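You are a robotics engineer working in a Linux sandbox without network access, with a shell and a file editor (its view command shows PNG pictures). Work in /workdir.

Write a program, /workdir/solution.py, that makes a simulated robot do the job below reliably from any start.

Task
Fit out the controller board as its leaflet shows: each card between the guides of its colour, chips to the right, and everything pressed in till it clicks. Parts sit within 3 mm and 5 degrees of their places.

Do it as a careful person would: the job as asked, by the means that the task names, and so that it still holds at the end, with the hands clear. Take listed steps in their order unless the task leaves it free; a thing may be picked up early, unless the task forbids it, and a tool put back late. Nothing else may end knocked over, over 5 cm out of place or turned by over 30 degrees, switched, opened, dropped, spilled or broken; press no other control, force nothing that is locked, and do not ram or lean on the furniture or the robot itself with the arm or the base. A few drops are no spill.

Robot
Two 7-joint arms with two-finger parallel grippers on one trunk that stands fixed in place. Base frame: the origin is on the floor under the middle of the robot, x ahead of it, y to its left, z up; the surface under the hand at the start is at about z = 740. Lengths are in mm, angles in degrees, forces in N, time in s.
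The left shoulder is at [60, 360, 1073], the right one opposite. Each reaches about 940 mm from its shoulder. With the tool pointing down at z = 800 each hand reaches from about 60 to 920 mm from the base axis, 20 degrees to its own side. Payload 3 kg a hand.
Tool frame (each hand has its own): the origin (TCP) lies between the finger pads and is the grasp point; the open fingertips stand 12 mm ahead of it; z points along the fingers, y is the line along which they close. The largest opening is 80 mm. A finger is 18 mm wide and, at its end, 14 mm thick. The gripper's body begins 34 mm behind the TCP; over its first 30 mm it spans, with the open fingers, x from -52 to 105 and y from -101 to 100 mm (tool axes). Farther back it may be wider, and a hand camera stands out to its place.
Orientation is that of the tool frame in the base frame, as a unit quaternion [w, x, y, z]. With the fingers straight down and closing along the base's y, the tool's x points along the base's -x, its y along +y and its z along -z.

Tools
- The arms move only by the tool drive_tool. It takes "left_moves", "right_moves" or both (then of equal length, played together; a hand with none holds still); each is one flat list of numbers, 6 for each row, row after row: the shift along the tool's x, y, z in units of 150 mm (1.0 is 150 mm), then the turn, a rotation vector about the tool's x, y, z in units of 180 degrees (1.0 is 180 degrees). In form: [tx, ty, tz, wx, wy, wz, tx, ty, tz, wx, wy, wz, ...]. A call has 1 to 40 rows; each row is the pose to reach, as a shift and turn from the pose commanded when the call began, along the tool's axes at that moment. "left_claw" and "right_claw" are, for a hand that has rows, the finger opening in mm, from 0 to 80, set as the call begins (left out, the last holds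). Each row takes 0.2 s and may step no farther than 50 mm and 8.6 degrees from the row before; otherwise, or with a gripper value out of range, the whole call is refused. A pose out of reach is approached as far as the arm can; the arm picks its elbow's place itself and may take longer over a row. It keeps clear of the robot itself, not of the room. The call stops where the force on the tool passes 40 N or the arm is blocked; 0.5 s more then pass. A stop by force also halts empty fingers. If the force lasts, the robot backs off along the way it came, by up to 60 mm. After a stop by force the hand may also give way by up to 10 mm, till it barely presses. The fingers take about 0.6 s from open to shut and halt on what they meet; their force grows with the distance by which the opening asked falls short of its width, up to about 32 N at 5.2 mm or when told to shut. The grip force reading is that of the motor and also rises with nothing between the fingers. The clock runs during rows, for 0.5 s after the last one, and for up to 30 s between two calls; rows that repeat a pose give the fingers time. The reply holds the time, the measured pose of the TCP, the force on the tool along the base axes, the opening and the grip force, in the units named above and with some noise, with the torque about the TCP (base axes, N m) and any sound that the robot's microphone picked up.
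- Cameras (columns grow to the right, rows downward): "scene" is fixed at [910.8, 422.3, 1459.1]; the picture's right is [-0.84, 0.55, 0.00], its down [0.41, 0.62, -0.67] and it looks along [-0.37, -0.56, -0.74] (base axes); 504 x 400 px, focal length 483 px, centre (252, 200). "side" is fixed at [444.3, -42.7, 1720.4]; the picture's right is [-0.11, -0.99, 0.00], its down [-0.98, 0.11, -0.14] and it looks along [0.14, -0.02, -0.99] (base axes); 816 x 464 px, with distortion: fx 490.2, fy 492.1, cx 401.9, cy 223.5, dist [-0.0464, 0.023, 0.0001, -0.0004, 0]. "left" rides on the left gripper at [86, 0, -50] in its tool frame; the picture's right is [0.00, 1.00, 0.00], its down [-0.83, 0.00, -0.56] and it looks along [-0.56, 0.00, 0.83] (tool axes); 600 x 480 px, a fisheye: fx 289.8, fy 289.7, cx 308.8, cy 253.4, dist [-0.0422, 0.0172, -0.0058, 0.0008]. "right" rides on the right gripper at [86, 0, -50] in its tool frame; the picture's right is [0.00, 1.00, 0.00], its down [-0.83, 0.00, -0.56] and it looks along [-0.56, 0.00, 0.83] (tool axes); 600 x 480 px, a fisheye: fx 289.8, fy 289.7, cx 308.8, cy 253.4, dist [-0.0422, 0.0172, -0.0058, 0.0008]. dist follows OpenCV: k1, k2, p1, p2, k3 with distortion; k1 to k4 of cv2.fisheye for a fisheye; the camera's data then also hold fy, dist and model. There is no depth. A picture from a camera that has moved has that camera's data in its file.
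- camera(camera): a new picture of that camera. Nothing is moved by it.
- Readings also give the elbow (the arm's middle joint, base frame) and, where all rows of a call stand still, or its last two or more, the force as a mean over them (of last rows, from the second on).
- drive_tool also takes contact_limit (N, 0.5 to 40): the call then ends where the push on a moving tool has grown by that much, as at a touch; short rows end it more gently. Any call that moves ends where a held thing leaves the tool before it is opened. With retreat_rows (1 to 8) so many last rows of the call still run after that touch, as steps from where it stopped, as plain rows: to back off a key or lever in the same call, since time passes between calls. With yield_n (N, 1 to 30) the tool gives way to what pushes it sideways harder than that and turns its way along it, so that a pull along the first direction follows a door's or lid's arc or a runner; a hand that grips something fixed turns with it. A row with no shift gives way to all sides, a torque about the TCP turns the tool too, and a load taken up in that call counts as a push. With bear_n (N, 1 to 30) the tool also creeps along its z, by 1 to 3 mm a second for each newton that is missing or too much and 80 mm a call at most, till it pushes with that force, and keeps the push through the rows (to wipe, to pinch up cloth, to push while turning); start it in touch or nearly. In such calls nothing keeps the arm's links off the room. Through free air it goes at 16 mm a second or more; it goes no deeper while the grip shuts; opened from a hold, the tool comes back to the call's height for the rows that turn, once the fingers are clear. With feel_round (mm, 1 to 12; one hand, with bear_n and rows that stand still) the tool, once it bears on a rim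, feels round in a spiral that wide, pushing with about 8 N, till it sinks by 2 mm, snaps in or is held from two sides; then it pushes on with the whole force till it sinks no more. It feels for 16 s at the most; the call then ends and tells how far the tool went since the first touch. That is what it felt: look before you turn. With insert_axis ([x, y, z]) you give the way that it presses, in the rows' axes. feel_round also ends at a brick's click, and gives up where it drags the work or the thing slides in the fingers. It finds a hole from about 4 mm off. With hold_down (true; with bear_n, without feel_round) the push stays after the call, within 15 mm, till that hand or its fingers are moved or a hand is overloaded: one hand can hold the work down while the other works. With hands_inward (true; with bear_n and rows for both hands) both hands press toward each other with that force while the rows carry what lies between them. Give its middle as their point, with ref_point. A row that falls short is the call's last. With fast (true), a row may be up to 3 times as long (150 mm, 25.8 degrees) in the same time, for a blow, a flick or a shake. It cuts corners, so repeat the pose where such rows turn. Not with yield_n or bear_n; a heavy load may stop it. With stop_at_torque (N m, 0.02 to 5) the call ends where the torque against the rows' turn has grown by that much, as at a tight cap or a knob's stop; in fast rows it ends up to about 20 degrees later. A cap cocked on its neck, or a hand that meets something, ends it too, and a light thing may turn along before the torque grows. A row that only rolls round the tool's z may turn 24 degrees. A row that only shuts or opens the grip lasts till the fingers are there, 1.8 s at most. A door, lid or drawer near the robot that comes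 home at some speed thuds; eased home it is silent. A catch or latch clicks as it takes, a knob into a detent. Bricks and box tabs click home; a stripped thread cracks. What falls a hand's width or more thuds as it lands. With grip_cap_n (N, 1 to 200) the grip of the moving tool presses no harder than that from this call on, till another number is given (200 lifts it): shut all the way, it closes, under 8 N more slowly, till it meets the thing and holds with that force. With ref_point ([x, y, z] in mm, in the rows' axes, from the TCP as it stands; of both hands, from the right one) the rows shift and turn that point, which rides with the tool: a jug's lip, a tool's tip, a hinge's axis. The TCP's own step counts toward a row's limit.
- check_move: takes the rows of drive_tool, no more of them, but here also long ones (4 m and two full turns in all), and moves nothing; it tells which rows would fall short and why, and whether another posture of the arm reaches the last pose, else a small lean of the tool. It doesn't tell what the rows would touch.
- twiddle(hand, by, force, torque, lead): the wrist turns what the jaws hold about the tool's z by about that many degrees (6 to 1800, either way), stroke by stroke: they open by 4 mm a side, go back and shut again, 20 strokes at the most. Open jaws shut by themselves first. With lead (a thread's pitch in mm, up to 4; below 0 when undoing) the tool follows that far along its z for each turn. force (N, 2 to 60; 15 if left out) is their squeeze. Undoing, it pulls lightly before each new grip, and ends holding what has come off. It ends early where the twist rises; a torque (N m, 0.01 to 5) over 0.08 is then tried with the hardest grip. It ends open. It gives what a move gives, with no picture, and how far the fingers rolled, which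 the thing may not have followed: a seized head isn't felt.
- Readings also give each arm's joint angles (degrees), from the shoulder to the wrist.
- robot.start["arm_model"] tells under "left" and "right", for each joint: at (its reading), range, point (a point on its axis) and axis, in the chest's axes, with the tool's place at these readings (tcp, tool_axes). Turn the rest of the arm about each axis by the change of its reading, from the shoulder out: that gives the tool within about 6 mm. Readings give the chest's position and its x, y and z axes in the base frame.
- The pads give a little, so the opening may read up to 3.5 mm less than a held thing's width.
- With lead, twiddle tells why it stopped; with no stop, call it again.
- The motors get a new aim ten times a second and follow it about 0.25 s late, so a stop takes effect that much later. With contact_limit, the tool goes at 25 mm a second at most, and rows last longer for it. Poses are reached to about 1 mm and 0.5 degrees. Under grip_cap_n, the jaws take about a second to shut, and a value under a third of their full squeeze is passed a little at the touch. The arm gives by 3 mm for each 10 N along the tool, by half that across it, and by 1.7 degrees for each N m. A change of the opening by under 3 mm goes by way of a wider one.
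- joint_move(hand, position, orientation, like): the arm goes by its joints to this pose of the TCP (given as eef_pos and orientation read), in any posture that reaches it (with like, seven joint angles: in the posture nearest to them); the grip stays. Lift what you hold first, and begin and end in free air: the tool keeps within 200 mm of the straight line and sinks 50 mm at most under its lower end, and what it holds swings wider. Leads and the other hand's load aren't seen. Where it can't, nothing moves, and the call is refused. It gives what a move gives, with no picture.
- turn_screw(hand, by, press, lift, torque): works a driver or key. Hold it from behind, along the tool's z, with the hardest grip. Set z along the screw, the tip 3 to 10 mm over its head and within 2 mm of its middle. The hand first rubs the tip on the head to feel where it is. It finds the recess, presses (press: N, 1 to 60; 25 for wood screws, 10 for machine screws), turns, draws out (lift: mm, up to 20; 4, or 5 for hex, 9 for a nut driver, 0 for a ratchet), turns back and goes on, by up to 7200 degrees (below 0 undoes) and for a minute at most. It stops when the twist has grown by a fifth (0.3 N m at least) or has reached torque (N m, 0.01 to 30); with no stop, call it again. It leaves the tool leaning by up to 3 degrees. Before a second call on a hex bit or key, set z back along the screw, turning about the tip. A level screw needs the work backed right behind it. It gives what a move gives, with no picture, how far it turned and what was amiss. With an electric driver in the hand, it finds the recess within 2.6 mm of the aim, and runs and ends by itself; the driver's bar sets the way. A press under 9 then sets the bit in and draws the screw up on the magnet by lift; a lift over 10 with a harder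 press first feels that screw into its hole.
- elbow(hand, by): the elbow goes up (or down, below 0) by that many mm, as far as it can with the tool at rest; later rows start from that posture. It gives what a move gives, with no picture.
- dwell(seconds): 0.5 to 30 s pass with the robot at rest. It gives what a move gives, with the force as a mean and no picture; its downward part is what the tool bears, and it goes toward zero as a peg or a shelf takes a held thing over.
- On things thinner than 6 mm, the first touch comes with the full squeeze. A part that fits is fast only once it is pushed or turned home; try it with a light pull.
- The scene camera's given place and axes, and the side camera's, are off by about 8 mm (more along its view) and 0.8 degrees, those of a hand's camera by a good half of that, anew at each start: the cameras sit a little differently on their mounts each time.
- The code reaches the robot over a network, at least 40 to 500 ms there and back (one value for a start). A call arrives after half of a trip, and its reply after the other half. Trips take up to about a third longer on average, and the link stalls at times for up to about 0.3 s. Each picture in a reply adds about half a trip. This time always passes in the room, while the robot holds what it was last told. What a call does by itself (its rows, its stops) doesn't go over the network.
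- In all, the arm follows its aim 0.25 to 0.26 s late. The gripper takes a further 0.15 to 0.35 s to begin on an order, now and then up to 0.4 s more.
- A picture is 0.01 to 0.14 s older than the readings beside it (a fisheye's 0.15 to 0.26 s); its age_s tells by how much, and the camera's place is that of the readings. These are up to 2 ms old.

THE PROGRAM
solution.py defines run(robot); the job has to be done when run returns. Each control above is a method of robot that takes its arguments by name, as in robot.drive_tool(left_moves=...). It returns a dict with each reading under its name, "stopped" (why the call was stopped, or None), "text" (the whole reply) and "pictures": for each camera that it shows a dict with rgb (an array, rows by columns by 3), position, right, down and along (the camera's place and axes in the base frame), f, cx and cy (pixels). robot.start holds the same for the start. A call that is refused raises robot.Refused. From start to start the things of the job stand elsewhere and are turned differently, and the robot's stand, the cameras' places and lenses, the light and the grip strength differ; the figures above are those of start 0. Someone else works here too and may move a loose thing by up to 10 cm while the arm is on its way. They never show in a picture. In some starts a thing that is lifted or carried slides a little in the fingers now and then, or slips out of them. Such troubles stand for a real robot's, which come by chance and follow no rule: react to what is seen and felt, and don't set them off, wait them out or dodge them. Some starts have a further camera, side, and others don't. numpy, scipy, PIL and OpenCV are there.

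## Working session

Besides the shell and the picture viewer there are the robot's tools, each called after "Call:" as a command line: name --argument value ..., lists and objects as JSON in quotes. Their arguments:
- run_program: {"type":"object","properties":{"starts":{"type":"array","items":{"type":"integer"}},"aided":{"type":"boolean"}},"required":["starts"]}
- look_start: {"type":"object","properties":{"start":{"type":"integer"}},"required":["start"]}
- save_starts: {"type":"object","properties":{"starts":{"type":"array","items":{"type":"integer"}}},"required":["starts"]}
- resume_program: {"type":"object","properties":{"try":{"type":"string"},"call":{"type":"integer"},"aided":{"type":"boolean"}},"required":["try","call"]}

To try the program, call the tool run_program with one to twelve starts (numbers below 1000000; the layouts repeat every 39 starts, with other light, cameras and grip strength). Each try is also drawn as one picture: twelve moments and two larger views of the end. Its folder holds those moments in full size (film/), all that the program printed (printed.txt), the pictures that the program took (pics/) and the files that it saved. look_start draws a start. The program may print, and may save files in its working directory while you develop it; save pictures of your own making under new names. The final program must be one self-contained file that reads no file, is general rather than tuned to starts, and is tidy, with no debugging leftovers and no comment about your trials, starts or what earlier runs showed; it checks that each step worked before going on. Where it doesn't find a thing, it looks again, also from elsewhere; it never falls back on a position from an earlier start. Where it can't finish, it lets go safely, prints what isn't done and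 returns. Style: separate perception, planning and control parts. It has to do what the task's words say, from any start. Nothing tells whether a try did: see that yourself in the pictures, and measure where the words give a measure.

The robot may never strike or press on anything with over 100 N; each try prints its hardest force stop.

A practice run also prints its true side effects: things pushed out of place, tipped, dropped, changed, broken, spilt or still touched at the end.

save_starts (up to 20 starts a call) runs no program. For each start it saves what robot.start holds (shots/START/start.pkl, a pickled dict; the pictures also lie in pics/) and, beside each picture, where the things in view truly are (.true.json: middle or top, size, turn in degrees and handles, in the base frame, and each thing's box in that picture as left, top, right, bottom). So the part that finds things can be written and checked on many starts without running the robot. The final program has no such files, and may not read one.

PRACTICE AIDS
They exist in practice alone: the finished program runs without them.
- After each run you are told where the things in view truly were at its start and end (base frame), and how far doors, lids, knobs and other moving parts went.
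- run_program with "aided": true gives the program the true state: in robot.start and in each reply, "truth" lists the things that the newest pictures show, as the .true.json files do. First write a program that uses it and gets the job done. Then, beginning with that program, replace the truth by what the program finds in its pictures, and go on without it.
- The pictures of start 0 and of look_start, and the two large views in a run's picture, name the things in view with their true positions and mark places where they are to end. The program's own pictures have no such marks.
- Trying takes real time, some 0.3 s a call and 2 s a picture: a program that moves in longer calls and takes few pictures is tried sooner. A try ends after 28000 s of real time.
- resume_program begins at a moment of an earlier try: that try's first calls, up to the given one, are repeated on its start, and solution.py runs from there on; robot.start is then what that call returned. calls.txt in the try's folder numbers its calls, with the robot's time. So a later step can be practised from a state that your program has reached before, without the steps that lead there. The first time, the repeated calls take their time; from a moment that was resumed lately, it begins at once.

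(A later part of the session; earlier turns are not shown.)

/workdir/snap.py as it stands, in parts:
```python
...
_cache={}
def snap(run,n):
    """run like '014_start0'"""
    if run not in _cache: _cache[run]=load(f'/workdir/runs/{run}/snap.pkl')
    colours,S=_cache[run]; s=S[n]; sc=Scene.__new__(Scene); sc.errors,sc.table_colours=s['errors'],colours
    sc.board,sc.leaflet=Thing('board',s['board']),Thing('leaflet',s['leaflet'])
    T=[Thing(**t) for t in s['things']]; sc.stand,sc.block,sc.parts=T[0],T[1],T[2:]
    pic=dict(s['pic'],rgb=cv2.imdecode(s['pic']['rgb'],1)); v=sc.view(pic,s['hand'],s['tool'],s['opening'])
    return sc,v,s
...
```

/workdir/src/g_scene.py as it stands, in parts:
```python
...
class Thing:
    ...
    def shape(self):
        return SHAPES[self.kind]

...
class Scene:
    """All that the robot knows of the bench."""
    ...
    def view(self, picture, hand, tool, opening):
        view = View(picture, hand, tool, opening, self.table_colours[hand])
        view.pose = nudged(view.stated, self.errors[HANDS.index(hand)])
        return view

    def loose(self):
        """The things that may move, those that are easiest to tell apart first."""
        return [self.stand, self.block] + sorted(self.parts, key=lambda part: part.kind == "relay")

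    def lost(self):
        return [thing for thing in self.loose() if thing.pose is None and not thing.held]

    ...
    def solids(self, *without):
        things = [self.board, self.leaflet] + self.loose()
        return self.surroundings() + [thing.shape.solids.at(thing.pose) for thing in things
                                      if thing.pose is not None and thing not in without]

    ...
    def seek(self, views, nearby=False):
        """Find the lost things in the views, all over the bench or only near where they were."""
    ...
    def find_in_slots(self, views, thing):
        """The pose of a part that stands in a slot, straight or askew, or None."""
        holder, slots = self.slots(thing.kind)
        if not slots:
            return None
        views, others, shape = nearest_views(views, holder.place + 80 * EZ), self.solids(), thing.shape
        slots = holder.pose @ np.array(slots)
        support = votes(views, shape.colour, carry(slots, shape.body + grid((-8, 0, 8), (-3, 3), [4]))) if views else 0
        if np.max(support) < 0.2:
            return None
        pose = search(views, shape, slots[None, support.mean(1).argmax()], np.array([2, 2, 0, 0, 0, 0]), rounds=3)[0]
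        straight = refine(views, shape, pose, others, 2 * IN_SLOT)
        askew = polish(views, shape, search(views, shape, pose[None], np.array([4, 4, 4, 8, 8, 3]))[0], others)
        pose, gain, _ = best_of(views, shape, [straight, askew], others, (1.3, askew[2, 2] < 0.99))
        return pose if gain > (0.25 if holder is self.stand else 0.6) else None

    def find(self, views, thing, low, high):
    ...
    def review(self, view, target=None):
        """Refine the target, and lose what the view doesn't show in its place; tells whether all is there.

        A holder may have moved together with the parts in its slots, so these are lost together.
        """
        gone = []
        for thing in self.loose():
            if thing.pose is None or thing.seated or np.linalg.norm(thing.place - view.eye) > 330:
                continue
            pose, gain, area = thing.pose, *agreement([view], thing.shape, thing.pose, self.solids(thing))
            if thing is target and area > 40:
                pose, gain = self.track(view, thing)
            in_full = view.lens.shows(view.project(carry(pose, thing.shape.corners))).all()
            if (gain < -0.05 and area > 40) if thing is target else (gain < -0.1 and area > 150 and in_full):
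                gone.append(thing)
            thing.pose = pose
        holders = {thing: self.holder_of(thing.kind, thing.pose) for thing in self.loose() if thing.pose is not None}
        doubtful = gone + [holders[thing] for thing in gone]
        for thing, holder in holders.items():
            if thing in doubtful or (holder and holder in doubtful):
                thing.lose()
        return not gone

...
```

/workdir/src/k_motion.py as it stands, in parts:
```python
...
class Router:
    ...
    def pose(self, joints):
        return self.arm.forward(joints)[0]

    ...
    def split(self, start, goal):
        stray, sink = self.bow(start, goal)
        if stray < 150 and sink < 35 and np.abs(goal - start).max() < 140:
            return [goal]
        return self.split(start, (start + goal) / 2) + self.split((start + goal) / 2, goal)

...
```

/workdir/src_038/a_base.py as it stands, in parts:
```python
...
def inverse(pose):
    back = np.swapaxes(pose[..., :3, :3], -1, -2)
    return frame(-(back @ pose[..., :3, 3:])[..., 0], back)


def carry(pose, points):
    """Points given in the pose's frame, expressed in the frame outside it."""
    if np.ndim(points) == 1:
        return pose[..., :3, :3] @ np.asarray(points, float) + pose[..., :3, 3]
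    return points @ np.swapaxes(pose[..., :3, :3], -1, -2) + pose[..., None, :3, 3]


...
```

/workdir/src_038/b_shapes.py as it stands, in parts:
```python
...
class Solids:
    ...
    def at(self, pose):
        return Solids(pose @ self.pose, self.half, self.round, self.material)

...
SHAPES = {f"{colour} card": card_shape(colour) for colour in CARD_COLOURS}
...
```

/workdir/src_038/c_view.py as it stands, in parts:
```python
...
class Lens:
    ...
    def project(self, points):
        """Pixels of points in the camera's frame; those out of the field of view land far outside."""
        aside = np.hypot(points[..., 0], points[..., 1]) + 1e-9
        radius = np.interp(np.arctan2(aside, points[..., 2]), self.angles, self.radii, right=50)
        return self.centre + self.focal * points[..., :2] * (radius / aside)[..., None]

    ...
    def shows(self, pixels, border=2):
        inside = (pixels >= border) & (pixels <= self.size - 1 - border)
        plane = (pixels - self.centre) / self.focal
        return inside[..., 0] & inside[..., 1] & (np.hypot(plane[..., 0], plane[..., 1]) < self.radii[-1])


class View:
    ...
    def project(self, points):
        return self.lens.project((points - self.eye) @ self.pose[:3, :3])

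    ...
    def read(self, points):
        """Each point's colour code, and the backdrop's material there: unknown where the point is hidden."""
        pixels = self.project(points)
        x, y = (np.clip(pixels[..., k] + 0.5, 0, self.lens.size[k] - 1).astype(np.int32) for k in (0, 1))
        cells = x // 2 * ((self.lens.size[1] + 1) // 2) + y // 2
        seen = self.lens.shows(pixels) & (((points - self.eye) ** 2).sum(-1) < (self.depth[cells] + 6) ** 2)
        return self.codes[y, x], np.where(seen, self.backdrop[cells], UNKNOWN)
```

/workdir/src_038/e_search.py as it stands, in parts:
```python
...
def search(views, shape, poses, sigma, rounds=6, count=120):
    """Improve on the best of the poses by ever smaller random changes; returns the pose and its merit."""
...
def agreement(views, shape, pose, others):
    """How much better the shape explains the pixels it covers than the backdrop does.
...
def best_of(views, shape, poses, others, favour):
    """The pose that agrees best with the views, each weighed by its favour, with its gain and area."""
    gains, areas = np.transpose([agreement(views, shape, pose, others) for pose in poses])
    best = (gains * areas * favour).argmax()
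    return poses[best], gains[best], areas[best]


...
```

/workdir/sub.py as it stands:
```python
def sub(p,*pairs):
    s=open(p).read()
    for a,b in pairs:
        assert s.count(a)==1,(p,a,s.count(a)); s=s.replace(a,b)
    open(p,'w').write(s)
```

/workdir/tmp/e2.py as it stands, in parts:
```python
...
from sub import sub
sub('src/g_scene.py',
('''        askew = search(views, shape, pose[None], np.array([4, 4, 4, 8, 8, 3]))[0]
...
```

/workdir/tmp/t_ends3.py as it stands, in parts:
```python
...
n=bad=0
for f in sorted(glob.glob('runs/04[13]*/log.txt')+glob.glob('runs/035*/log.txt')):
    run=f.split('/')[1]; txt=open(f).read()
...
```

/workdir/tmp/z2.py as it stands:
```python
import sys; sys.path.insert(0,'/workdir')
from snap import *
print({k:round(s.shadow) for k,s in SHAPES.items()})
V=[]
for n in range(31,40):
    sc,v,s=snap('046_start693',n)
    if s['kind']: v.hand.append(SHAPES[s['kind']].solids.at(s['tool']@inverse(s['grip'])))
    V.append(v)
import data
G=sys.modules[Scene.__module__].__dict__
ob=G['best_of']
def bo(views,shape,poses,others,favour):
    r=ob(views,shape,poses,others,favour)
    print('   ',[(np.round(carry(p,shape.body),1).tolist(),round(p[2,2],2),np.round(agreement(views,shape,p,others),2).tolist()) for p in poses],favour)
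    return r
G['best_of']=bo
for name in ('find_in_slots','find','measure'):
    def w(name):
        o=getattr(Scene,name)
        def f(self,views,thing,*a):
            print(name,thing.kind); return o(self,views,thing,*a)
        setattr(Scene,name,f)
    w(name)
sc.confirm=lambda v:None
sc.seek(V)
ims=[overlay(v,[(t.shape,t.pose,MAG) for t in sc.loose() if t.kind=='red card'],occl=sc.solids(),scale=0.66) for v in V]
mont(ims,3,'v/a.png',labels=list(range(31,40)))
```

```bash
cd /workdir && grep -H "SEEK" runs/0[1-4]*/log.txt | grep -oE "^runs/[^/]*/log.txt:SEEK v[0-9]+-[0-9]+|\('(fuse|[a-z]+ card)', '\[[-0-9.,]+\] up(0\.[6-9][0-9]|1\.00)'\)" | awk '/^runs/{h=$0;next}{print h,$0}' | sed 's/\/log.txt//' | grep -v 693 | head -60; echo; grep -H "LOST" runs/0[2-3]*_*/log.txt | sed 's/\/log.txt//' | cut -c1-150 | head -60; grep -n -A12 "LOST" runs/043_start678/log.txt | cut -c1-170 | head -70
```

```text
runs/015_start0:SEEK v68-71 ('fuse', '[569.5,-142.9,765.] up1.00')
runs/015_start444:SEEK v25-35 ('yellow card', '[624.2,134.,821.4] up1.00')
runs/018_start479:SEEK v19-22 ('yellow card', '[553.5,217.5,821.4] up1.00')
runs/018_start484:SEEK v19-22 ('yellow card', '[535.3,241.4,821.5] up0.80')
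runs/021_start511:SEEK v47-50 ('fuse', '[574.9,-147.1,765.] up1.00')
runs/021_start525:SEEK v19-22 ('yellow card', '[582.8,192.7,821.4] up1.00')
runs/021_start525:SEEK v26-29 ('green card', '[573.7,85.2,821.4] up1.00')
runs/021_start526:SEEK v34-47 ('blue card', '[625.,134.7,821.4] up1.00')
runs/021_start526:SEEK v49-52 ('blue card', '[622.6,135.3,821.4] up1.00')
runs/021_start526:SEEK v68-81 ('blue card', '[622.8,168.9,821.4] up1.00')
runs/021_start535:SEEK v18-21 ('white card', '[837.8,83.5,832.9] up1.00')
runs/021_start535:SEEK v25-28 ('red card', '[837.4,47.9,832.] up1.00')
runs/021_start535:SEEK v35-38 ('blue card', '[655.2,80.,821.4] up1.00')
runs/021_start537:SEEK v21-24 ('green card', '[622.,-31.1,821.4] up1.00')
runs/023_start543:SEEK v18-21 ('red card', '[788.5,98.3,832.8] up1.00')
runs/023_start543:SEEK v28-31 ('blue card', '[626.4,147.1,821.4] up1.00')
runs/023_start547:SEEK v23-26 ('blue card', '[577.,130.3,815.4] up0.72')
runs/023_start554:SEEK v46-59 ('fuse', '[624.7,-231.5,765.] up1.00')
runs/023_start554:SEEK v75-88 ('fuse', '[623.2,-231.2,765.] up1.00')
runs/023_start556:SEEK v18-21 ('red card', '[738.2,49.,832.6] up1.00')
runs/023_start563:SEEK v62-65 ('fuse', '[675.,-174.2,765.] up1.00')
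runs/023_start568:SEEK v34-37 ('white card', '[675.2,122.7,821.4] up1.00')
runs/023_start574:SEEK v19-22 ('red card', '[656.9,-28.2,821.4] up1.00')
runs/023_start574:SEEK v28-31 ('green card', '[657.3,7.6,821.4] up1.00')
runs/030_start595:SEEK v21-24 ('green card', '[569.9,38.9,821.4] up1.00')
runs/030_start606:SEEK v17-20 ('red card', '[555.7,-34.4,821.4] up1.00')
runs/030_start606:SEEK v22-25 ('red card', '[555.8,-37.2,821.4] up1.00')
runs/030_start606:SEEK v30-33 ('yellow card', '[738.2,-37.1,831.9] up1.00')
runs/030_start612:SEEK v59-62 ('red card', '[604.7,15.7,821.4] up1.00')
runs/030_start612:SEEK v59-62 ('green card', '[605.,51.7,821.4] up1.00')
runs/030_start613:SEEK v42-55 ('fuse', '[815.1,-129.7,762.5] up1.00')
runs/035_start631:SEEK v19-22 ('yellow card', '[581.5,237.1,821.4] up1.00')
runs/035_start631:SEEK v24-27 ('yellow card', '[581.9,237.1,821.4] up1.00')
runs/041_start668:SEEK v21-24 ('green card', '[574.2,26.9,821.4] up1.00')
runs/041_start685:SEEK v19-22 ('white card', '[676.1,124.8,821.4] up1.00')
runs/046_start684:SEEK v21-24 ('green card', '[554.,-1.6,821.4] up1.00')

runs/020_start470:    v9 LOST ['relay', 'relay']
runs/020_start470:    v14 LOST ['green card']
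runs/021_start525:    v48 LOST ['capacitor']
runs/021_start526:    v48 LOST ['stand', 'blue card']
runs/021_start529:    v42 LOST ['relay']
runs/021_start537:    v34 LOST ['green plug']
runs/022_start528:    v39 LOST ['fuse']
runs/022_start536:    v48 LOST ['block']
runs/023_start545:    v24 LOST ['relay']
runs/023_start563:    v61 LOST ['block', 'fuse']
runs/023_start567:    v80 LOST ['orange plug']
runs/030_start593:    v31 LOST ['relay']
runs/030_start612:    v58 LOST ['red card', 'green card']
runs/030_start613:    v41 LOST ['fuse']
runs/035_start629:    v37 LOST ['capacitor']
160:    v49 LOST ['capacitor']
161-!! #336 something is no longer where it was
162-SEEK v50-53 [('capacitor', '[765.4,-185.2,772.8] up-1.00')] lost []
163-PICK #349 capacitor [765.4,-185.2,772.8] right w30 open44 tilt60 cost13.8
164-    #350 587s r drive [743.6,-158.4,892.7] F[0.1,0.6,0.] w43.9 
165-    v54 track capacitor [0.,0.,0.] [-0.,-0.1,-0.] g0.98
166-    #357 598s r grope4 [765.4,-191.1,797.8] F[-0.4,0.,0.] w43.9 
167-    #358 599s r drive [765.4,-191.2,797.6] F[0.7,-0.2,-0.1] w29.0 
168-    #359 601s r grope2.5 [764.3,-190.4,824.3] F[-0.1,1.,-0.5] w29.0 
169-  PLACE #361 table tool[467.1,42.5,761.1] tilt30 rel44
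170-    v55 TRUE [2.2,-0.3,-1.] tilt 90 vs 90
171-    v55 inhand [-3.,0.,1.7]
172-  PLACE #367 table tool[469.6,40.,761.1] tilt30 rel44
--
182:    v58 LOST ['capacitor']
183-!! #383 something is no longer where it was
184-SEEK v59-62 [('capacitor', '[456.1,58.3,755.2] up0.01')] lost []
185-PICK #397 capacitor [456.1,58.3,755.2] right w30 open44 tilt30 cost7.1
186-    #398 676s r drive [428.8,74.7,892.7] F[0.2,0.,0.] w44.0 
187-    v63 track capacitor [1.3,-3.1,0.] [0.,-0.7,-0.] g0.09
188-    #403 683s r grope4 [468.7,45.,762.3] F[-0.4,-0.2,1.1] w44.0 
189-    #404 684s r drive [468.5,45.,762.1] F[0.1,0.2,-0.1] w28.8 
190-    #405 686s r grope2.5 [468.8,44.8,789.3] F[0.,1.1,-1.6] w28.8 
191-  PLACE #407 home tool[808.1,-209.5,791.1] tilt60 rel44
192-    v64 TRUE [-2.4,-0.1,1.1] tilt 179 vs 0
193-    v64 inhand [-0.,0.,0.]
194-    v65 TRUE [-2.8,0.1,1.4] tilt 179 vs 0
--
252:    v76 LOST ['capacitor']
253-!! #504 something is no longer where it was
254-SEEK v77-80 [('capacitor', '[463.4,-93.1,755.] up0.00')] lost []
255-PICK #516 capacitor [463.4,-93.1,755.] right w30 open44 tilt55 cost10.4
256-    #517 885s r drive [435.8,-76.4,892.8] F[-0.1,0.4,0.6] w43.9 
257-    v81 track capacitor [-0.1,0.2,-0.] [-0.2,0.,-0.] g0.75
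258-    #523 891s r grope4 [461.9,-89.3,765.1] F[-0.1,-0.4,0.8] w43.9 
259-    #524 893s r drive [462.1,-89.5,765.1] F[-0.8,0.,0.7] w28.6 
260-    #525 895s r grope2.5 [461.4,-89.2,793.2] F[1.,0.3,-0.2] w28.6 
261-  PLACE #527 home tool[807.3,-212.8,779.3] tilt35 rel39
262-    #529 900s r joint [584.8,-84.6,896.] F[1.7,-3.4,-2.3] w0.0 heard: thud the held thing left the tool; the commanded pose i
263-!! #529 the right arm was stopped on its way
264-    #531 902s r drive [581.5,-81.2,896.6] F[0.1,-0.1,0.7] w0.0 
```

```bash
cd /workdir && cat > tmp/z3.py <<'E'
import sys; sys.path.insert(0,'/workdir')
from snap import *
import snap as S
G=sys.modules[Scene.__module__].__dict__
ob=G['best_of']; on=[0]
def bo(views,shape,poses,others,favour):
    r=ob(views,shape,poses,others,favour)
    if on[0]: print('   ',[(np.round(carry(p,shape.body),1).tolist(),float(round(p[2,2],2)),np.round(agreement(views,shape,p,others),2).tolist()) for p in poses])
    return r
G['best_of']=bo
o=Scene.find_in_slots
def f(self,views,thing):
    on[0]=1; r=o(self,views,thing); on[0]=0; return r
Scene.find_in_slots=f
for run,a,b in (('018_start484',19,22),('023_start547',23,26),('021_start526',34,47),('021_start526',49,52),('023_start554',46,59),('023_start563',62,65),('030_start612',59,62),('030_start606',17,20),('035_start631',19,22),('046_start684',21,24),('046_start693',21,24)):
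    try:
        V=[]
        for n in range(a,b+1):
            sc,v,s=snap(run,n)
            if s['kind']: v.hand.append(SHAPES[s['kind']].solids.at(s['tool']@inverse(s['grip'])))
            V.append(v)
    except Exception as e: print(run,repr(e)[:100]); continue
    L=sc.lost(); print(run,[t.kind for t in L])
    sc.confirm=lambda v:None
    sc.seek(V,nearby=b-a<5)
    print('  ->',[(t.kind,None if t.pose is None else (np.round(t.place).tolist(),float(round(t.pose[2,2],2)))) for t in L])
E
python tmp/z3.py
```

```text
018_start484 ['yellow card']
  -> [('yellow card', ([535.0, 241.0, 822.0], 0.8))]
023_start547 ['blue card']
  -> [('blue card', ([585.0, 114.0, 777.0], -0.0))]
021_start526 ['blue card']
    [([624.2, 134.7, 821.4], 1.0, [0.28, 9094.51]), ([635.7, 134.1, 821.5], 0.94, [0.48, 9535.81])]
  -> [('blue card', ([636.0, 134.0, 822.0], 0.94))]
021_start526 ['stand', 'blue card']
    [([623.5, 135.2, 821.4], 1.0, [0.4, 3891.78]), ([636.1, 134.4, 821.3], 0.94, [0.65, 3838.8])]
  -> [('stand', ([622.0, 136.0, 753.0], 1.0)), ('blue card', ([636.0, 134.0, 821.0], 0.94))]
023_start554 ['fuse']
    [([624.7, -231.5, 765.0], 1.0, [0.83, 2914.67]), ([624.7, -231.6, 764.5], 1.0, [0.83, 2891.92])]
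  -> [('fuse', ([625.0, -232.0, 765.0], 1.0))]
023_start563 ['block', 'fuse']
    [([675.0, -174.2, 765.0], 1.0, [0.86, 1536.66]), ([675.2, -174.4, 763.1], 1.0, [0.87, 1495.44])]
  -> [('block', ([675.0, -112.0, 747.0], 1.0)), ('fuse', ([675.0, -174.0, 765.0], 1.0))]
030_start612 ['red card', 'green card']
    [([604.8, 15.7, 821.4], 1.0, [0.57, 3935.09]), ([604.7, 15.7, 821.5], 1.0, [0.57, 3965.14])]
    [([604.9, 51.7, 821.4], 1.0, [0.45, 4046.19]), ([604.9, 53.1, 821.1], 1.0, [0.46, 4002.86])]
  -> [('red card', ([605.0, 16.0, 821.0], 1.0)), ('green card', ([605.0, 52.0, 821.0], 1.0))]
030_start606 ['red card']
    [([555.7, -34.4, 821.4], 1.0, [0.59, 2921.98]), ([555.8, -34.4, 821.2], 1.0, [0.62, 2815.04])]
  -> [('red card', ([556.0, -34.0, 821.0], 1.0))]
035_start631 ['yellow card']
    [([581.6, 237.1, 821.4], 1.0, [0.76, 3986.18]), ([581.5, 237.1, 821.4], 1.0, [0.76, 4004.73])]
  -> [('yellow card', ([582.0, 237.0, 821.0], 1.0))]
046_start684 ['green card']
    [([554.0, -1.5, 821.4], 1.0, [0.62, 3980.16]), ([554.0, -1.6, 821.0], 1.0, [0.62, 3919.36])]
  -> [('green card', ([554.0, -2.0, 821.0], 1.0))]
046_start693 ['stand', 'red card', 'yellow card', 'green card', 'blue card']
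    [([623.8, -66.4, 821.4], 1.0, [0.57, 6821.34]), ([626.9, -68.6, 818.1], 0.9, [0.25, 11445.68])]
    [([614.4, 76.8, 821.4], 1.0, [0.52, 4469.78]), ([614.5, 77.0, 820.1], 1.0, [0.56, 4349.26])]
    [([621.4, -30.7, 821.4], 1.0, [0.63, 5128.35]), ([621.5, -30.8, 820.6], 1.0, [0.63, 5134.96])]
    [([616.7, 40.9, 821.4], 1.0, [0.57, 3826.72]), ([616.7, 40.9, 820.4], 1.0, [0.57, 3807.21])]
  -> [('stand', ([619.0, 8.0, 753.0], 1.0)), ('red card', ([624.0, -66.0, 821.0], 1.0)), ('yellow card', ([614.0, 77.0, 821.0], 1.0)), ('green card', ([621.0, -31.0, 821.0], 1.0)), ('blue card', ([617.0, 41.0, 821.0], 1.0))]
```

```bash
cd /workdir && cat > tmp/z4.py <<'E'
import sys,glob,re; sys.path.insert(0,'/workdir')
from snap import *
import snap as S
for f in sorted(glob.glob('runs/0[2-4]*/log.txt')):
    run=f.split('/')[1]; txt=open(f).read()
    for m in re.finditer(r'v(\d+) LOST (.*)',txt):
        n=int(m[1])
        try: sc,v,s=snap(run,n)
        except Exception as e: print(run,'x'); continue
        if s['kind']: v.hand.append(SHAPES[s['kind']].solids.at(s['tool']@inverse(s['grip'])))
        tr=re.search(r'v%d track (.*)'%n,txt)
        out=[]
        for t in sc.loose():
            if t.pose is None or t.seated or np.linalg.norm(t.place-v.eye)>330: continue
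            g,a=agreement([v],t.shape,t.pose,sc.solids(t)); full=v.lens.shows(v.project(carry(t.pose,t.shape.corners))).all()
            if g<-0.1 and a>150 and full: out.append((t.kind,float(round(g,2)),round(a),round(t.shape.shadow)))
        print(run,n,out,'|',tr and tr[1])
    S._cache.clear()
E
python tmp/z4.py
```

```text
020_start470 9 [('relay', -0.3, 374, 1289), ('relay', -0.42, 1068, 1289)] | green card [0.3,-0.2,-0.] [0.,0.3,0.] g0.72
020_start470 14 [] | green card [0.2,0.2,-0.] [0.,1.8,-0.] g0.09
021_start525 48 [] | capacitor [0.1,-5.2,-0.] [0.,-0.,0.] g-1.00
021_start526 48 [] | blue card [10.3,0.,0.] [0.,-0.,-0.6] g-1.00
021_start529 42 [('relay', -0.37, 612, 1289)] | relay [-1.6,4.5,0.] [0.3,-3.9,-1.9] g0.88
021_start537 34 [('green plug', -0.16, 531, 940)] | None
022_start528 39 [] | fuse [-3.7,3.8,-0.] [-0.,1.7,0.] g-1.00
022_start536 48 [] | block [-1.,-10.7,0.] [-0.,-0.,0.] g-1.00
023_start545 24 [] | relay [-9.8,6.1,0.] [-0.,0.,0.2] g-1.00
023_start563 61 [] | fuse [-0.7,5.3,-0.] [0.,-0.,2.4] g-1.00
023_start567 80 [] | orange plug [2.7,7.5,0.] [-0.,0.,-1.9] g-1.00
030_start593 31 [] | relay [1.9,-7.4,0.] [-23.9,-0.,-0.] g-1.00
030_start612 58 [('red card', -0.21, 3121, 3205)] | relay [-0.3,-0.1,-0.] [0.,-0.,0.3] g0.67
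030_start613 41 [('fuse', -0.68, 549, 624)] | fuse [11.4,5.5,-0.] [-0.,-0.,33.1] g-1.00
035_start629 37 [] | capacitor [3.1,-11.5,0.] [0.,0.6,-0.] g-1.00
043_start676 54 [] | memory cell [5.3,6.8,0.] [0.,-0.6,0.] g-1.00
043_start678 49 [] | capacitor [6.,10.5,0.1] [0.1,-0.3,-0.] g-1.00
043_start678 58 [] | capacitor [7.2,-2.,-0.] [-0.1,0.4,0.] g-1.00
043_start678 76 [] | capacitor [4.1,-3.1,-0.] [0.2,-0.3,-0.] g-1.00
046_start693 20 [] | None
046_start693 25 [('green card', -0.11, 215, 3205)] | None
046_start693 30 [('green card', -0.13, 199, 3205)] | None
```

```bash
cd /workdir && python - <<'E'
from sub import sub
sub('src/g_scene.py',
("""        pose, gain, _ = best_of(views, shape, [straight, askew], others, (1.3, askew[2, 2] < 0.99))
        return pose if gain > (0.25 if holder is self.stand else 0.6) else None
""","""        (gain, area), (askew_gain, askew_area) = (agreement(views, shape, pose, others) for pose in (straight, askew))
        leans = askew[2, 2] < 0.99 and askew_gain > max(gain + 0.1, 1.3 * gain * area / askew_area)
        pose, gain = (askew, askew_gain) if leans else (straight, gain)
        return pose if gain > (0.25 if holder is self.stand else 0.6) else None
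"""),
("""            in_full = view.lens.shows(view.project(carry(pose, thing.shape.corners))).all()
            if (gain < -0.05 and area > 40) if thing is target else (gain < -0.1 and area > 150 and in_full):
""","""            in_full = view.lens.shows(view.project(carry(pose, thing.shape.corners))).all()
            in_plain_sight = in_full and area > 100 + thing.shape.shadow / 8
            if (gain < -0.05 and area > 40) if thing is target else (gain < -0.1 and in_plain_sight):
"""))
E
python tmp/z3.py | grep -- '->' ; python tmp/z2.py | tail -11 | cut -c1-140; cat src/a_base.py src/b_shapes.py
```

```text
  -> [('yellow card', ([535.0, 241.0, 822.0], 0.8))]
  -> [('blue card', ([585.0, 114.0, 777.0], -0.0))]
  -> [('blue card', ([636.0, 134.0, 822.0], 0.94))]
  -> [('stand', ([622.0, 136.0, 753.0], 1.0)), ('blue card', ([636.0, 134.0, 821.0], 0.94))]
  -> [('fuse', ([625.0, -232.0, 765.0], 1.0))]
  -> [('block', ([675.0, -112.0, 747.0], 1.0)), ('fuse', ([675.0, -174.0, 765.0], 1.0))]
  -> [('red card', ([605.0, 16.0, 821.0], 1.0)), ('green card', ([605.0, 52.0, 821.0], 1.0))]
  -> [('red card', ([556.0, -34.0, 821.0], 1.0))]
  -> [('yellow card', ([582.0, 237.0, 821.0], 1.0))]
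  -> [('green card', ([554.0, -2.0, 821.0], 1.0))]
  -> [('stand', ([619.0, 8.0, 753.0], 1.0)), ('red card', ([624.0, -66.0, 821.0], 1.0)), ('yellow card', ([614.0, 77.0, 821.0], 1.0)), ('green card', ([621.0, -31.0, 821.0], 1.0)), ('blue card', ([617.0, 41.0, 821.0], 1.0))]
find_in_slots blue card
measure stand
    [([619.4, 7.7, 753.5], np.float64(1.0), [0.74, 12942.37])] [1.03]
measure red card
    [([624.3, -67.1, 821.4], np.float64(1.0), [0.48, 7616.57]), ([624.4, -67.1, 821.4], np.float64(1.0), [0.2, 9285.34])] [1.03, 1]
measure yellow card
    [([614.8, 76.3, 821.4], np.float64(1.0), [0.6, 3181.61]), ([614.8, 76.2, 821.4], np.float64(1.0), [0.47, 3568.54])] [1.03, 1]
measure green card
    [([622.1, -31.2, 821.4], np.float64(1.0), [0.44, 5190.4]), ([622.1, -31.1, 821.4], np.float64(1.0), [0.29, 5256.13])] [1.03, 1]
measure blue card
    [([617.3, 40.4, 821.4], np.float64(1.0), [0.44, 2978.41]), ([617.3, 40.4, 821.4], np.float64(1.0), [0.2, 3701.21])] [1.03, 1]
"""Fit out the controller board as its leaflet shows.

Lengths are in mm and angles in degrees; a pose is a 4 x 4 matrix in the base frame.
The file has four parts: the shapes of things, perception, planning and control.
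"""
import itertools
import re
from dataclasses import dataclass
from functools import cached_property, lru_cache

import cv2
import numpy as np
from scipy.ndimage import gaussian_filter
from scipy.spatial import ConvexHull
from scipy.spatial.transform import Rotation

EX, EY, EZ = np.eye(3)
HANDS = ("right", "left")


def turn(vector):
    """The rotation matrices of rotation vectors."""
    vector = np.array(vector, float)
    flat = Rotation.from_rotvec(vector.reshape(-1, 3), degrees=True).as_matrix()
    return flat.reshape(vector.shape + (3,))


def turn_vector(matrix):
    """The rotation vectors of rotation matrices."""
    m = np.asarray(matrix)[..., :3, :3]
    return Rotation.from_matrix(m.reshape(-1, 3, 3)).as_rotvec(degrees=True).reshape(m.shape[:-1])


def frame(position=(0, 0, 0), rotation=np.eye(3)):
    position, rotation = np.asarray(position, float), np.asarray(rotation, float)
    pose = np.zeros(np.broadcast_shapes(position.shape[:-1], rotation.shape[:-2]) + (4, 4))
    pose[..., :3, :3], pose[..., :3, 3], pose[..., 3, 3] = rotation, position, 1
    return pose


def yawed(position, yaw):
    return frame(position, turn(np.multiply.outer(yaw, EZ)))


def shifted(pose, shift):
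    return frame(pose[..., :3, 3] + shift, pose[..., :3, :3])


def nudged(pose, change):
    """The pose after a shift and a turn along its own axes."""
    change = np.asarray(change, float)
    return pose @ frame(change[..., :3], turn(change[..., 3:]))


def difference(pose, other):
    """The shift and turn that nudge pose into other."""
    step = inverse(pose) @ other
    return np.concatenate([step[..., :3, 3], turn_vector(step)], -1)


def inverse(pose):
    back = np.swapaxes(pose[..., :3, :3], -1, -2)
    return frame(-(back @ pose[..., :3, 3:])[..., 0], back)


def carry(pose, points):
    """Points given in the pose's frame, expressed in the frame outside it."""
    if np.ndim(points) == 1:
        return pose[..., :3, :3] @ np.asarray(points, float) + pose[..., :3, 3]
    return points @ np.swapaxes(pose[..., :3, :3], -1, -2) + pose[..., None, :3, 3]


def unit(vector):
    return vector / (np.linalg.norm(vector, axis=-1, keepdims=True) + 1e-12)


def grid(*axes):
    return np.stack(np.meshgrid(*axes, indexing="ij"), -1).reshape(-1, len(axes)).astype(float)


def spread(low, high, step):
    return np.linspace(low, high, int(np.ceil(abs(high - low) / step)) + 1)


def read_pose(reply, hand):
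    w, x, y, z = reply[f"{hand}_orientation"]
    return frame(reply[f"{hand}_eef_pos"], Rotation.from_quat([x, y, z, w]).as_matrix())
# ======================================================================================
# Shapes: the things of the job and the hand, built of boxes and upright cylinders
# ======================================================================================

TABLE = 740.0

# Each material's red, green and blue as multiples of the table's, and how much darker and brighter it may look.
COLOURS = {
    "table": (1.04, 1.04, 1.04, 0.30, 0.15), "circuit": (0.44, 0.60, 0.52, 0.50, 0.20),
    "black": (0.42, 0.38, 0.42, 0.90, 0.25), "white": (1.52, 1.34, 1.42, 0.40, 0.25),
    "yellow": (1.69, 1.19, 0.39, 0.45, 0.20), "orange": (1.50, 0.69, 0.33, 0.45, 0.20),
    "red": (1.25, 0.37, 0.38, 0.45, 0.20), "green": (0.49, 0.84, 0.58, 0.45, 0.20),
    "blue": (0.37, 0.56, 1.08, 0.35, 0.20), "purple": (0.59, 0.33, 0.75, 0.40, 0.25),
    "navy": (0.25, 0.29, 0.48, 0.35, 0.20), "brass": (0.72, 0.56, 0.36, 0.40, 0.35),
}
MATERIALS = (*COLOURS, "unknown")
GROUND, CIRCUIT, UNKNOWN = map(MATERIALS.index, ("table", "circuit", "unknown"))
# A material, another that it is easily taken for, and how much that one counts for it.
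LOOKALIKES = (("circuit", "green", 0.7), ("green", "circuit", 0.3), ("blue", "navy", 0.7), ("navy", "blue", 0.5),
              ("white", "black", 0.3), ("yellow", "brass", 0.5), ("brass", "yellow", 0.7))


@dataclass
class Solids:
    pose: np.ndarray
    half: np.ndarray
    round: np.ndarray
    material: np.ndarray

    def at(self, pose):
        return Solids(pose @ self.pose, self.half, self.round, self.material)

    def cast(self, origin, rays):
        """For rays from one point: how far the first solid is, and its material (-1 for none)."""
        offset = self.pose[:, :3, 3] - origin
        clear = (offset ** 2).sum(1) - (self.half ** 2).sum(1)
        ray, solid = np.nonzero(rays @ offset.T > np.where(clear > 0, np.sqrt(np.abs(clear)), -np.inf))
        start = -np.einsum("si,sij->sj", offset, self.pose[:, :3, :3])
        way = np.einsum("ni,nij->nj", rays[ray], self.pose[solid, :3, :3])
        reach = pierce(start[solid], way, self.half[solid], self.round[solid])
        hits = np.flatnonzero(np.isfinite(reach))
        hits = hits[np.argsort(-reach[hits])]
        distance, material = np.full(len(rays), np.inf), np.full(len(rays), -1)
        distance[ray[hits]], material[ray[hits]] = reach[hits], self.material[solid[hits]]
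        return distance, material

    def contains(self, point):
        return (np.abs(carry(inverse(self.pose), point)) < self.half).all(1).any()

    def lattice(self, step, inset=0.0, skin=False):
        """Points that fill the solids or cover their skin, and each point's material."""
        points, materials = [], []
        for pose, half, is_round, material in zip(self.pose, self.half, self.round, self.material):
            half = np.maximum(half - inset, 0)
            local = grid(*(spread(-h, h, step) for h in half))
            if skin:
                local = local[(np.abs(local) >= half - 1e-6).any(1)]
            if is_round:
                local[:, :2] = unit(local[:, :2]) * np.abs(local[:, :2]).max(1, keepdims=True)
            points.append(carry(pose, local))
            materials.append(np.full(len(local), material))
        return np.vstack(points), np.concatenate(materials)

    def surface(self, count):
        """About so many points spread evenly over the faces: place, normal times area, and material."""
        areas = 4 * self.half.prod(1, keepdims=True) / self.half * np.where(self.round, np.pi / 4, 1)[:, None]
        ends = np.cumsum(np.repeat(areas, 2))
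        face = np.searchsorted(ends, (np.arange(count) + 0.5) / count * ends[-1])
        solid, normals = face // 6, np.eye(3)[face // 2 % 3] * (face % 2 * 2 - 1)[:, None]
        local = np.where(normals, normals, np.outer(np.arange(count), [0.8192, 0.6710, 0.5497]) % 1 * 2 - 1)
        rounded = self.round[solid]
        local[rounded, :2] = unit(local[rounded, :2]) * np.abs(local[rounded, :2]).max(1, keepdims=True)
        normals = np.where((rounded & (normals[:, 2] == 0))[:, None], local * [1, 1, 0], normals)
        points, normals = np.einsum("nij,knj->kni", self.pose[solid, :3, :3], [local * self.half[solid], normals])
        return points + self.pose[solid, :3, 3], normals * ends[-1] / count, self.material[solid]

    def outline(self, step):
        """Points on the edges: place, direction, the normals of both faces, material and smoothness."""
        rows = []
        for pose, half, is_round, material in zip(self.pose, self.half, self.round, self.material):
            local = []
            if is_round:
                for angle in range(0, 360, 15):
                    out, before, after = turn(np.outer([angle, angle - 7.5, angle + 7.5], EZ)) @ EX
                    local += [(out * half + up * half, np.cross(EZ, out), out, up, 0) for up in (EZ, -EZ)]
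                    local += [(out * half + z * EZ, EZ, before, after, 1) for z in stations(half[2], step)]
            else:
                for i, a, b in itertools.product(range(3), (-1, 1), (-1, 1)):
                    along, first, second = np.roll(np.eye(3), -i, 0) * [[1], [a], [b]]
                    local += [((first + second) * half + s * along, along, first, second, 0)
                              for s in stations(half[i], step)]
            rows += [[*carry(pose, point), *(np.array(ways) @ pose[:3, :3].T).ravel(), material, smooth]
                     for point, *ways, smooth in local]
        return np.array(rows)


def stations(half, step):
    """Places along an edge, short of its corners."""
    if half < 2:
        return []
    count = int(np.ceil((2 * half - 2) / step))
    return (np.arange(count) + 0.5) / count * (2 * half - 2) - half + 1


def pierce(start, way, half, is_round):
    """How far rays go before they enter a box or cylinder, all in that solid's own frame."""
    way = np.where(np.abs(way) < 1e-9, 1e-9, way)
    middle, span = -start / way, half / np.abs(way)
    enter, leave = (middle - span).max(-1), (middle + span).min(-1)
    square = (way[..., :2] ** 2).sum(-1)
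    middle = -(start * way)[..., :2].sum(-1) / square
    room = half[..., 0] ** 2 - ((start + middle[..., None] * way)[..., :2] ** 2).sum(-1)
    span = np.sign(room) * np.sqrt(np.abs(room) / square)
    enter = np.where(is_round, np.maximum(enter, middle - span), enter)
    leave = np.where(is_round, np.minimum(leave, middle + span), leave)
    return np.where((enter < leave) & (enter > 0), enter, np.inf)


def box(material, size, heights, at=(0, 0), is_round=False):
    return Solids(frame([[*at, np.mean(heights)]]), np.array([[*size, heights[1] - heights[0]]]) / 2,
                  np.array([is_round]), np.array([MATERIALS.index(material)]))


def cylinder(material, radius, heights, at=(0, 0)):
    return box(material, (2 * radius, 2 * radius), heights, at, True)


def hole(size, height, at, is_round=False, material="black"):
    """An opening in a face at this height, as the eye sees it."""
    return box(material, size, (height - 0.1, height + 0.1), at, is_round)


def rim(material, size, width, height):
    """A flat frame, so wide, around a rectangle."""
    (x, y), heights = size, (height - 1, height)
    return [box(material, (width, y), heights, (side * (x + width) / 2, 0)) for side in (-1, 1)] + [
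        box(material, (x, width), heights, (0, side * (y + width) / 2)) for side in (-1, 1)]


def join(groups):
    return Solids(*(np.concatenate(values) for values in zip(*(vars(group).values() for group in groups))))


UPRIGHT, INVERTED = (0, 0, 0), (180, 0, 0)
ON_FACE, ON_END = (90, 0, 0), (0, 90, 0)
WAYS = unit(np.array([way for way in grid(*[range(-2, 3)] * 3) if np.abs(way).max() == 2]))


class Shape:
    """A rigid thing. Its frame lies under its middle, with z upward and x along its longer side.

    The first solid is the one to grip. A turn about z by 360 / turns leaves the shape as it is.
    """

    def __init__(self, solids, turns=1, rests=(UPRIGHT,), entry=0.0, step=3.0):
        self.solids, self.turns, self.entry = join(solids), turns, entry
        self.body, self.half = self.solids.pose[0, :3, 3], self.solids.half[0]
        self.colour = self.solids.material[0]
        self.edges = self.solids.outline(step)
        self.edges = self.edges[self.edges[:, 12] != UNKNOWN]
        self.skin = self.solids.lattice(max(step, 4), skin=True)[0]
        hull = ConvexHull(self.skin)
        self.corners, self.shadow = self.skin[hull.vertices], hull.area / 4
        self.height = round(self.skin[:, 2].max())
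        self.rests = frame(rotation=turn(rests))
        self.spins = yawed((0, 0, 0), np.arange(turns) * 360 / turns)

    @cached_property
    def patches(self):
        """Bits of the skin: place, normal times area, material, and from which of the WAYS each is seen."""
        points, normals, materials = self.solids.surface(600)
        seen = np.transpose([self.solids.cast(eye, unit(points - eye))[0] > np.linalg.norm(points - eye, axis=1) - 0.05
                             for eye in WAYS * 2000])
        kept = np.flatnonzero(seen.any(1))
        kept = kept[np.linspace(0, len(kept) - 1, 240).astype(int)]
        unhidden = seen[kept] | (normals[kept] @ WAYS.T < 0)
        return points[kept], normals[kept] * seen.any(1).sum() / 240, materials[kept], unhidden.T

    def clearance(self, poses):
        """How high the lowest point is above the table."""
        return (poses[..., 2, :3] @ self.corners.T).min(-1) + poses[..., 2, 3] - TABLE

    def resting(self, rest, place, yaw):
        """The pose on the table, with the body over the place."""
        pose = yawed((*place, TABLE), yaw) @ rest @ frame(-self.body)
        return shifted(pose, -np.multiply.outer(self.clearance(pose), EZ))


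def card_shape(colour):
    """On its back, a card leans on its tab; on its face it lies on its heat sink, if it has one."""
    solids = [box(colour, (44, 13), (69, 84)), box("circuit", (70, 1.6), (8, 70)),
              box("brass", (36, 1.6), (0, 8), (-8.5, 0))]
    if colour == "white":
        solids += [box("black", (30, 3), (28, 58), (0, -2.3))]
    else:
        solids += [box("black", (32, 9), (28, 60), (-8, -5.3)), box("unknown", (8, 9), (35, 55), (18, -5.3))]
    return Shape(solids, 1, (86.2 * EX if colour == "white" else ON_FACE, -85.5 * EX), entry=44, step=4)


def plug_shape(colour, length, loop):
    return Shape([box(colour, (length, 14), (11, 28)), box(colour, (length - 3.5, 9.5), (0, 11)),
                  box("black", (loop, 3), (35, 38))]
                 + [box("black", (3, 3), (28, 35), (side * (loop - 3) / 2, 0)) for side in (-1, 1)],
                 2, (UPRIGHT, ON_FACE, ON_END), entry=10)


def can_shape(colour, radius, height):
    return Shape([cylinder(colour, radius, (0, height)), hole((1.7 * radius,) * 2, height, (0, 0), True, "white")],
                 24, (UPRIGHT, ON_FACE, INVERTED), entry=10)


CARD_COLOURS = ("white", "red", "yellow", "green", "blue")
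SHAPES = {f"{colour} card": card_shape(colour) for colour in CARD_COLOURS}
SHAPES.update({
    "relay": Shape([box("white", (28, 21), (11, 44))]
                   + [box("brass", (6, 1), (0, 11), at) for at in grid((-8.5, 8.5), (-7, 7))],
                   2, (UPRIGHT, ON_FACE, ON_END, INVERTED), entry=10.5),
    "memory cell": can_shape("purple", 8.5, 34),
    "capacitor": can_shape("navy", 15, 46),
    "fuse": Shape([box("yellow", (29, 9), (10, 30))]
                  + [box("white", (8, 1.2), (0, 10), (x, 0)) for x in (-8.5, 8.5)],
                  2, (ON_FACE, ON_END, INVERTED), entry=10.5),
    "orange plug": plug_shape("orange", 21, 11),
    "green plug": plug_shape("green", 33, 25),
})

CARD_SLOTS = [(18, 145 - 36 * i) for i in range(5)]
RELAY_SOCKETS, FUSE_SOCKETS = [(43, -48), (43, -95)], [(-6, -48), (-6, -95)]
CELL_SOCKET, CAPACITOR_SOCKET, ORANGE_SOCKET, GREEN_SOCKET = (-25, -143), (40, -143), (-55, -98), (-55, -40)

# The leaflet's steps: what goes in, and its pose on the board when it has clicked home.
STEPS = [(f"{colour} card", frame((*at, 15))) for colour, at in zip(CARD_COLOURS, CARD_SLOTS)]
STEPS += [("relay", frame((*at, 15))) for at in RELAY_SOCKETS]
STEPS += [("memory cell", frame((*CELL_SOCKET, 13))), ("capacitor", frame((*CAPACITOR_SOCKET, 13)))]
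STEPS += [("fuse", frame((*at, 15))) for at in FUSE_SOCKETS]
STEPS += [("orange plug", yawed((*ORANGE_SOCKET, 15), 90)), ("green plug", yawed((*GREEN_SOCKET, 15), 90))]


def board_shape():
    solids = [box("circuit", (150, 340), (9, 12)), box("black", (164, 364), (0, 4))]
    for colour, (x, y) in zip(CARD_COLOURS, CARD_SLOTS):
        solids += [box("black", (61, 9), (12, 24), (x, y))]
        solids += [box(colour, (4.5, 11), (12, 66), (x + dx, y)) for dx in (-38, 38)]
        solids += [box("white", (4, 4), (12, 66), at) for at in grid((-33.7, 33.7), (-3.5, 3.5)) + (x, y)]
    for at in RELAY_SOCKETS:
        solids += [box("black", (31, 25.5), (12, 25.4), at)]
    for at in FUSE_SOCKETS:
        solids += [box("black", (32, 13.5), (12, 25.4), at)]
    solids += [cylinder("black", 11.5, (12, 23), CELL_SOCKET), cylinder("white", 18.5, (12, 23), CAPACITOR_SOCKET),
               hole((30.6, 30.6), 23, CAPACITOR_SOCKET, True, "brass"),
               box("orange", (18, 26.5), (12, 25), ORANGE_SOCKET), hole((11, 19), 25, ORANGE_SOCKET),
               box("green", (18, 38), (12, 25), GREEN_SOCKET), hole((11, 31), 25, GREEN_SOCKET)]
    return Shape(solids, step=6)


BLOCK_POCKETS, BLOCK_SLOTS = (58.75, 11.75), (-28.6, -62.7)
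STAND_SLOTS, SLOT_FLOOR, CARD_LEAN = range(-72, 73, 36), 5, frame(rotation=turn(3 * EX))
LEAFLET_LEAN = frame(rotation=turn(27 * EY))
SHAPES.update({
    "board": board_shape(),
    "board's rim": Shape(rim("circuit", (110, 300), 20, 12) + rim("table", (168, 368), 12, 1), step=6),
    "block": Shape([box("white", (50, 157.4), (0, 15))] + [hole((25, 17), 15, (0, y)) for y in BLOCK_POCKETS]
                   + [hole((26.4, 2.6), 15, (0, y)) for y in BLOCK_SLOTS], step=5),
    "stand": Shape([box("black", (82, 180), (0, 27))], 2, step=6),
    "leaflet": Shape([box("unknown", (140, 420), (0, 297), (70, 0)).at(LEAFLET_LEAN)], step=30),
    "leaflet's foot": Shape([box("white", (1, 420), (0, 24)).at(LEAFLET_LEAN), box("table", (14, 420), (0, 1), (-7, 0))]
                            + [box("table", (50, 50), (0, 1), (30, y)) for y in (-235, 235)], step=6),
})


def hand_solids(opening):
    """The two fingers, and the rest of the hand, in the tool frame."""
    fingers = [box("unknown", (18, thick), heights, (0, side * (opening + thick) / 2)) for side in (-1, 1)
               for thick, heights in ((14, (-3, 12)), (16, (-7, -3)), (18.5, (-11, -7)), (21.5, (-16, -11)),
                                      (25, (-34, -16)))]
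    rest = [box("unknown", (44, 204), (-55, -34)), box("unknown", (64, 206), (-100, -55)),
            box("unknown", (26, 34), (-85, -46), (-40, 0)), box("unknown", (20, 32), (-85, -50), (88, 0)),
            box("unknown", (82, 32), (-95, -62), (71, 0)), cylinder("unknown", 50, (-150, -100))]
    return join(fingers), join(rest)
```

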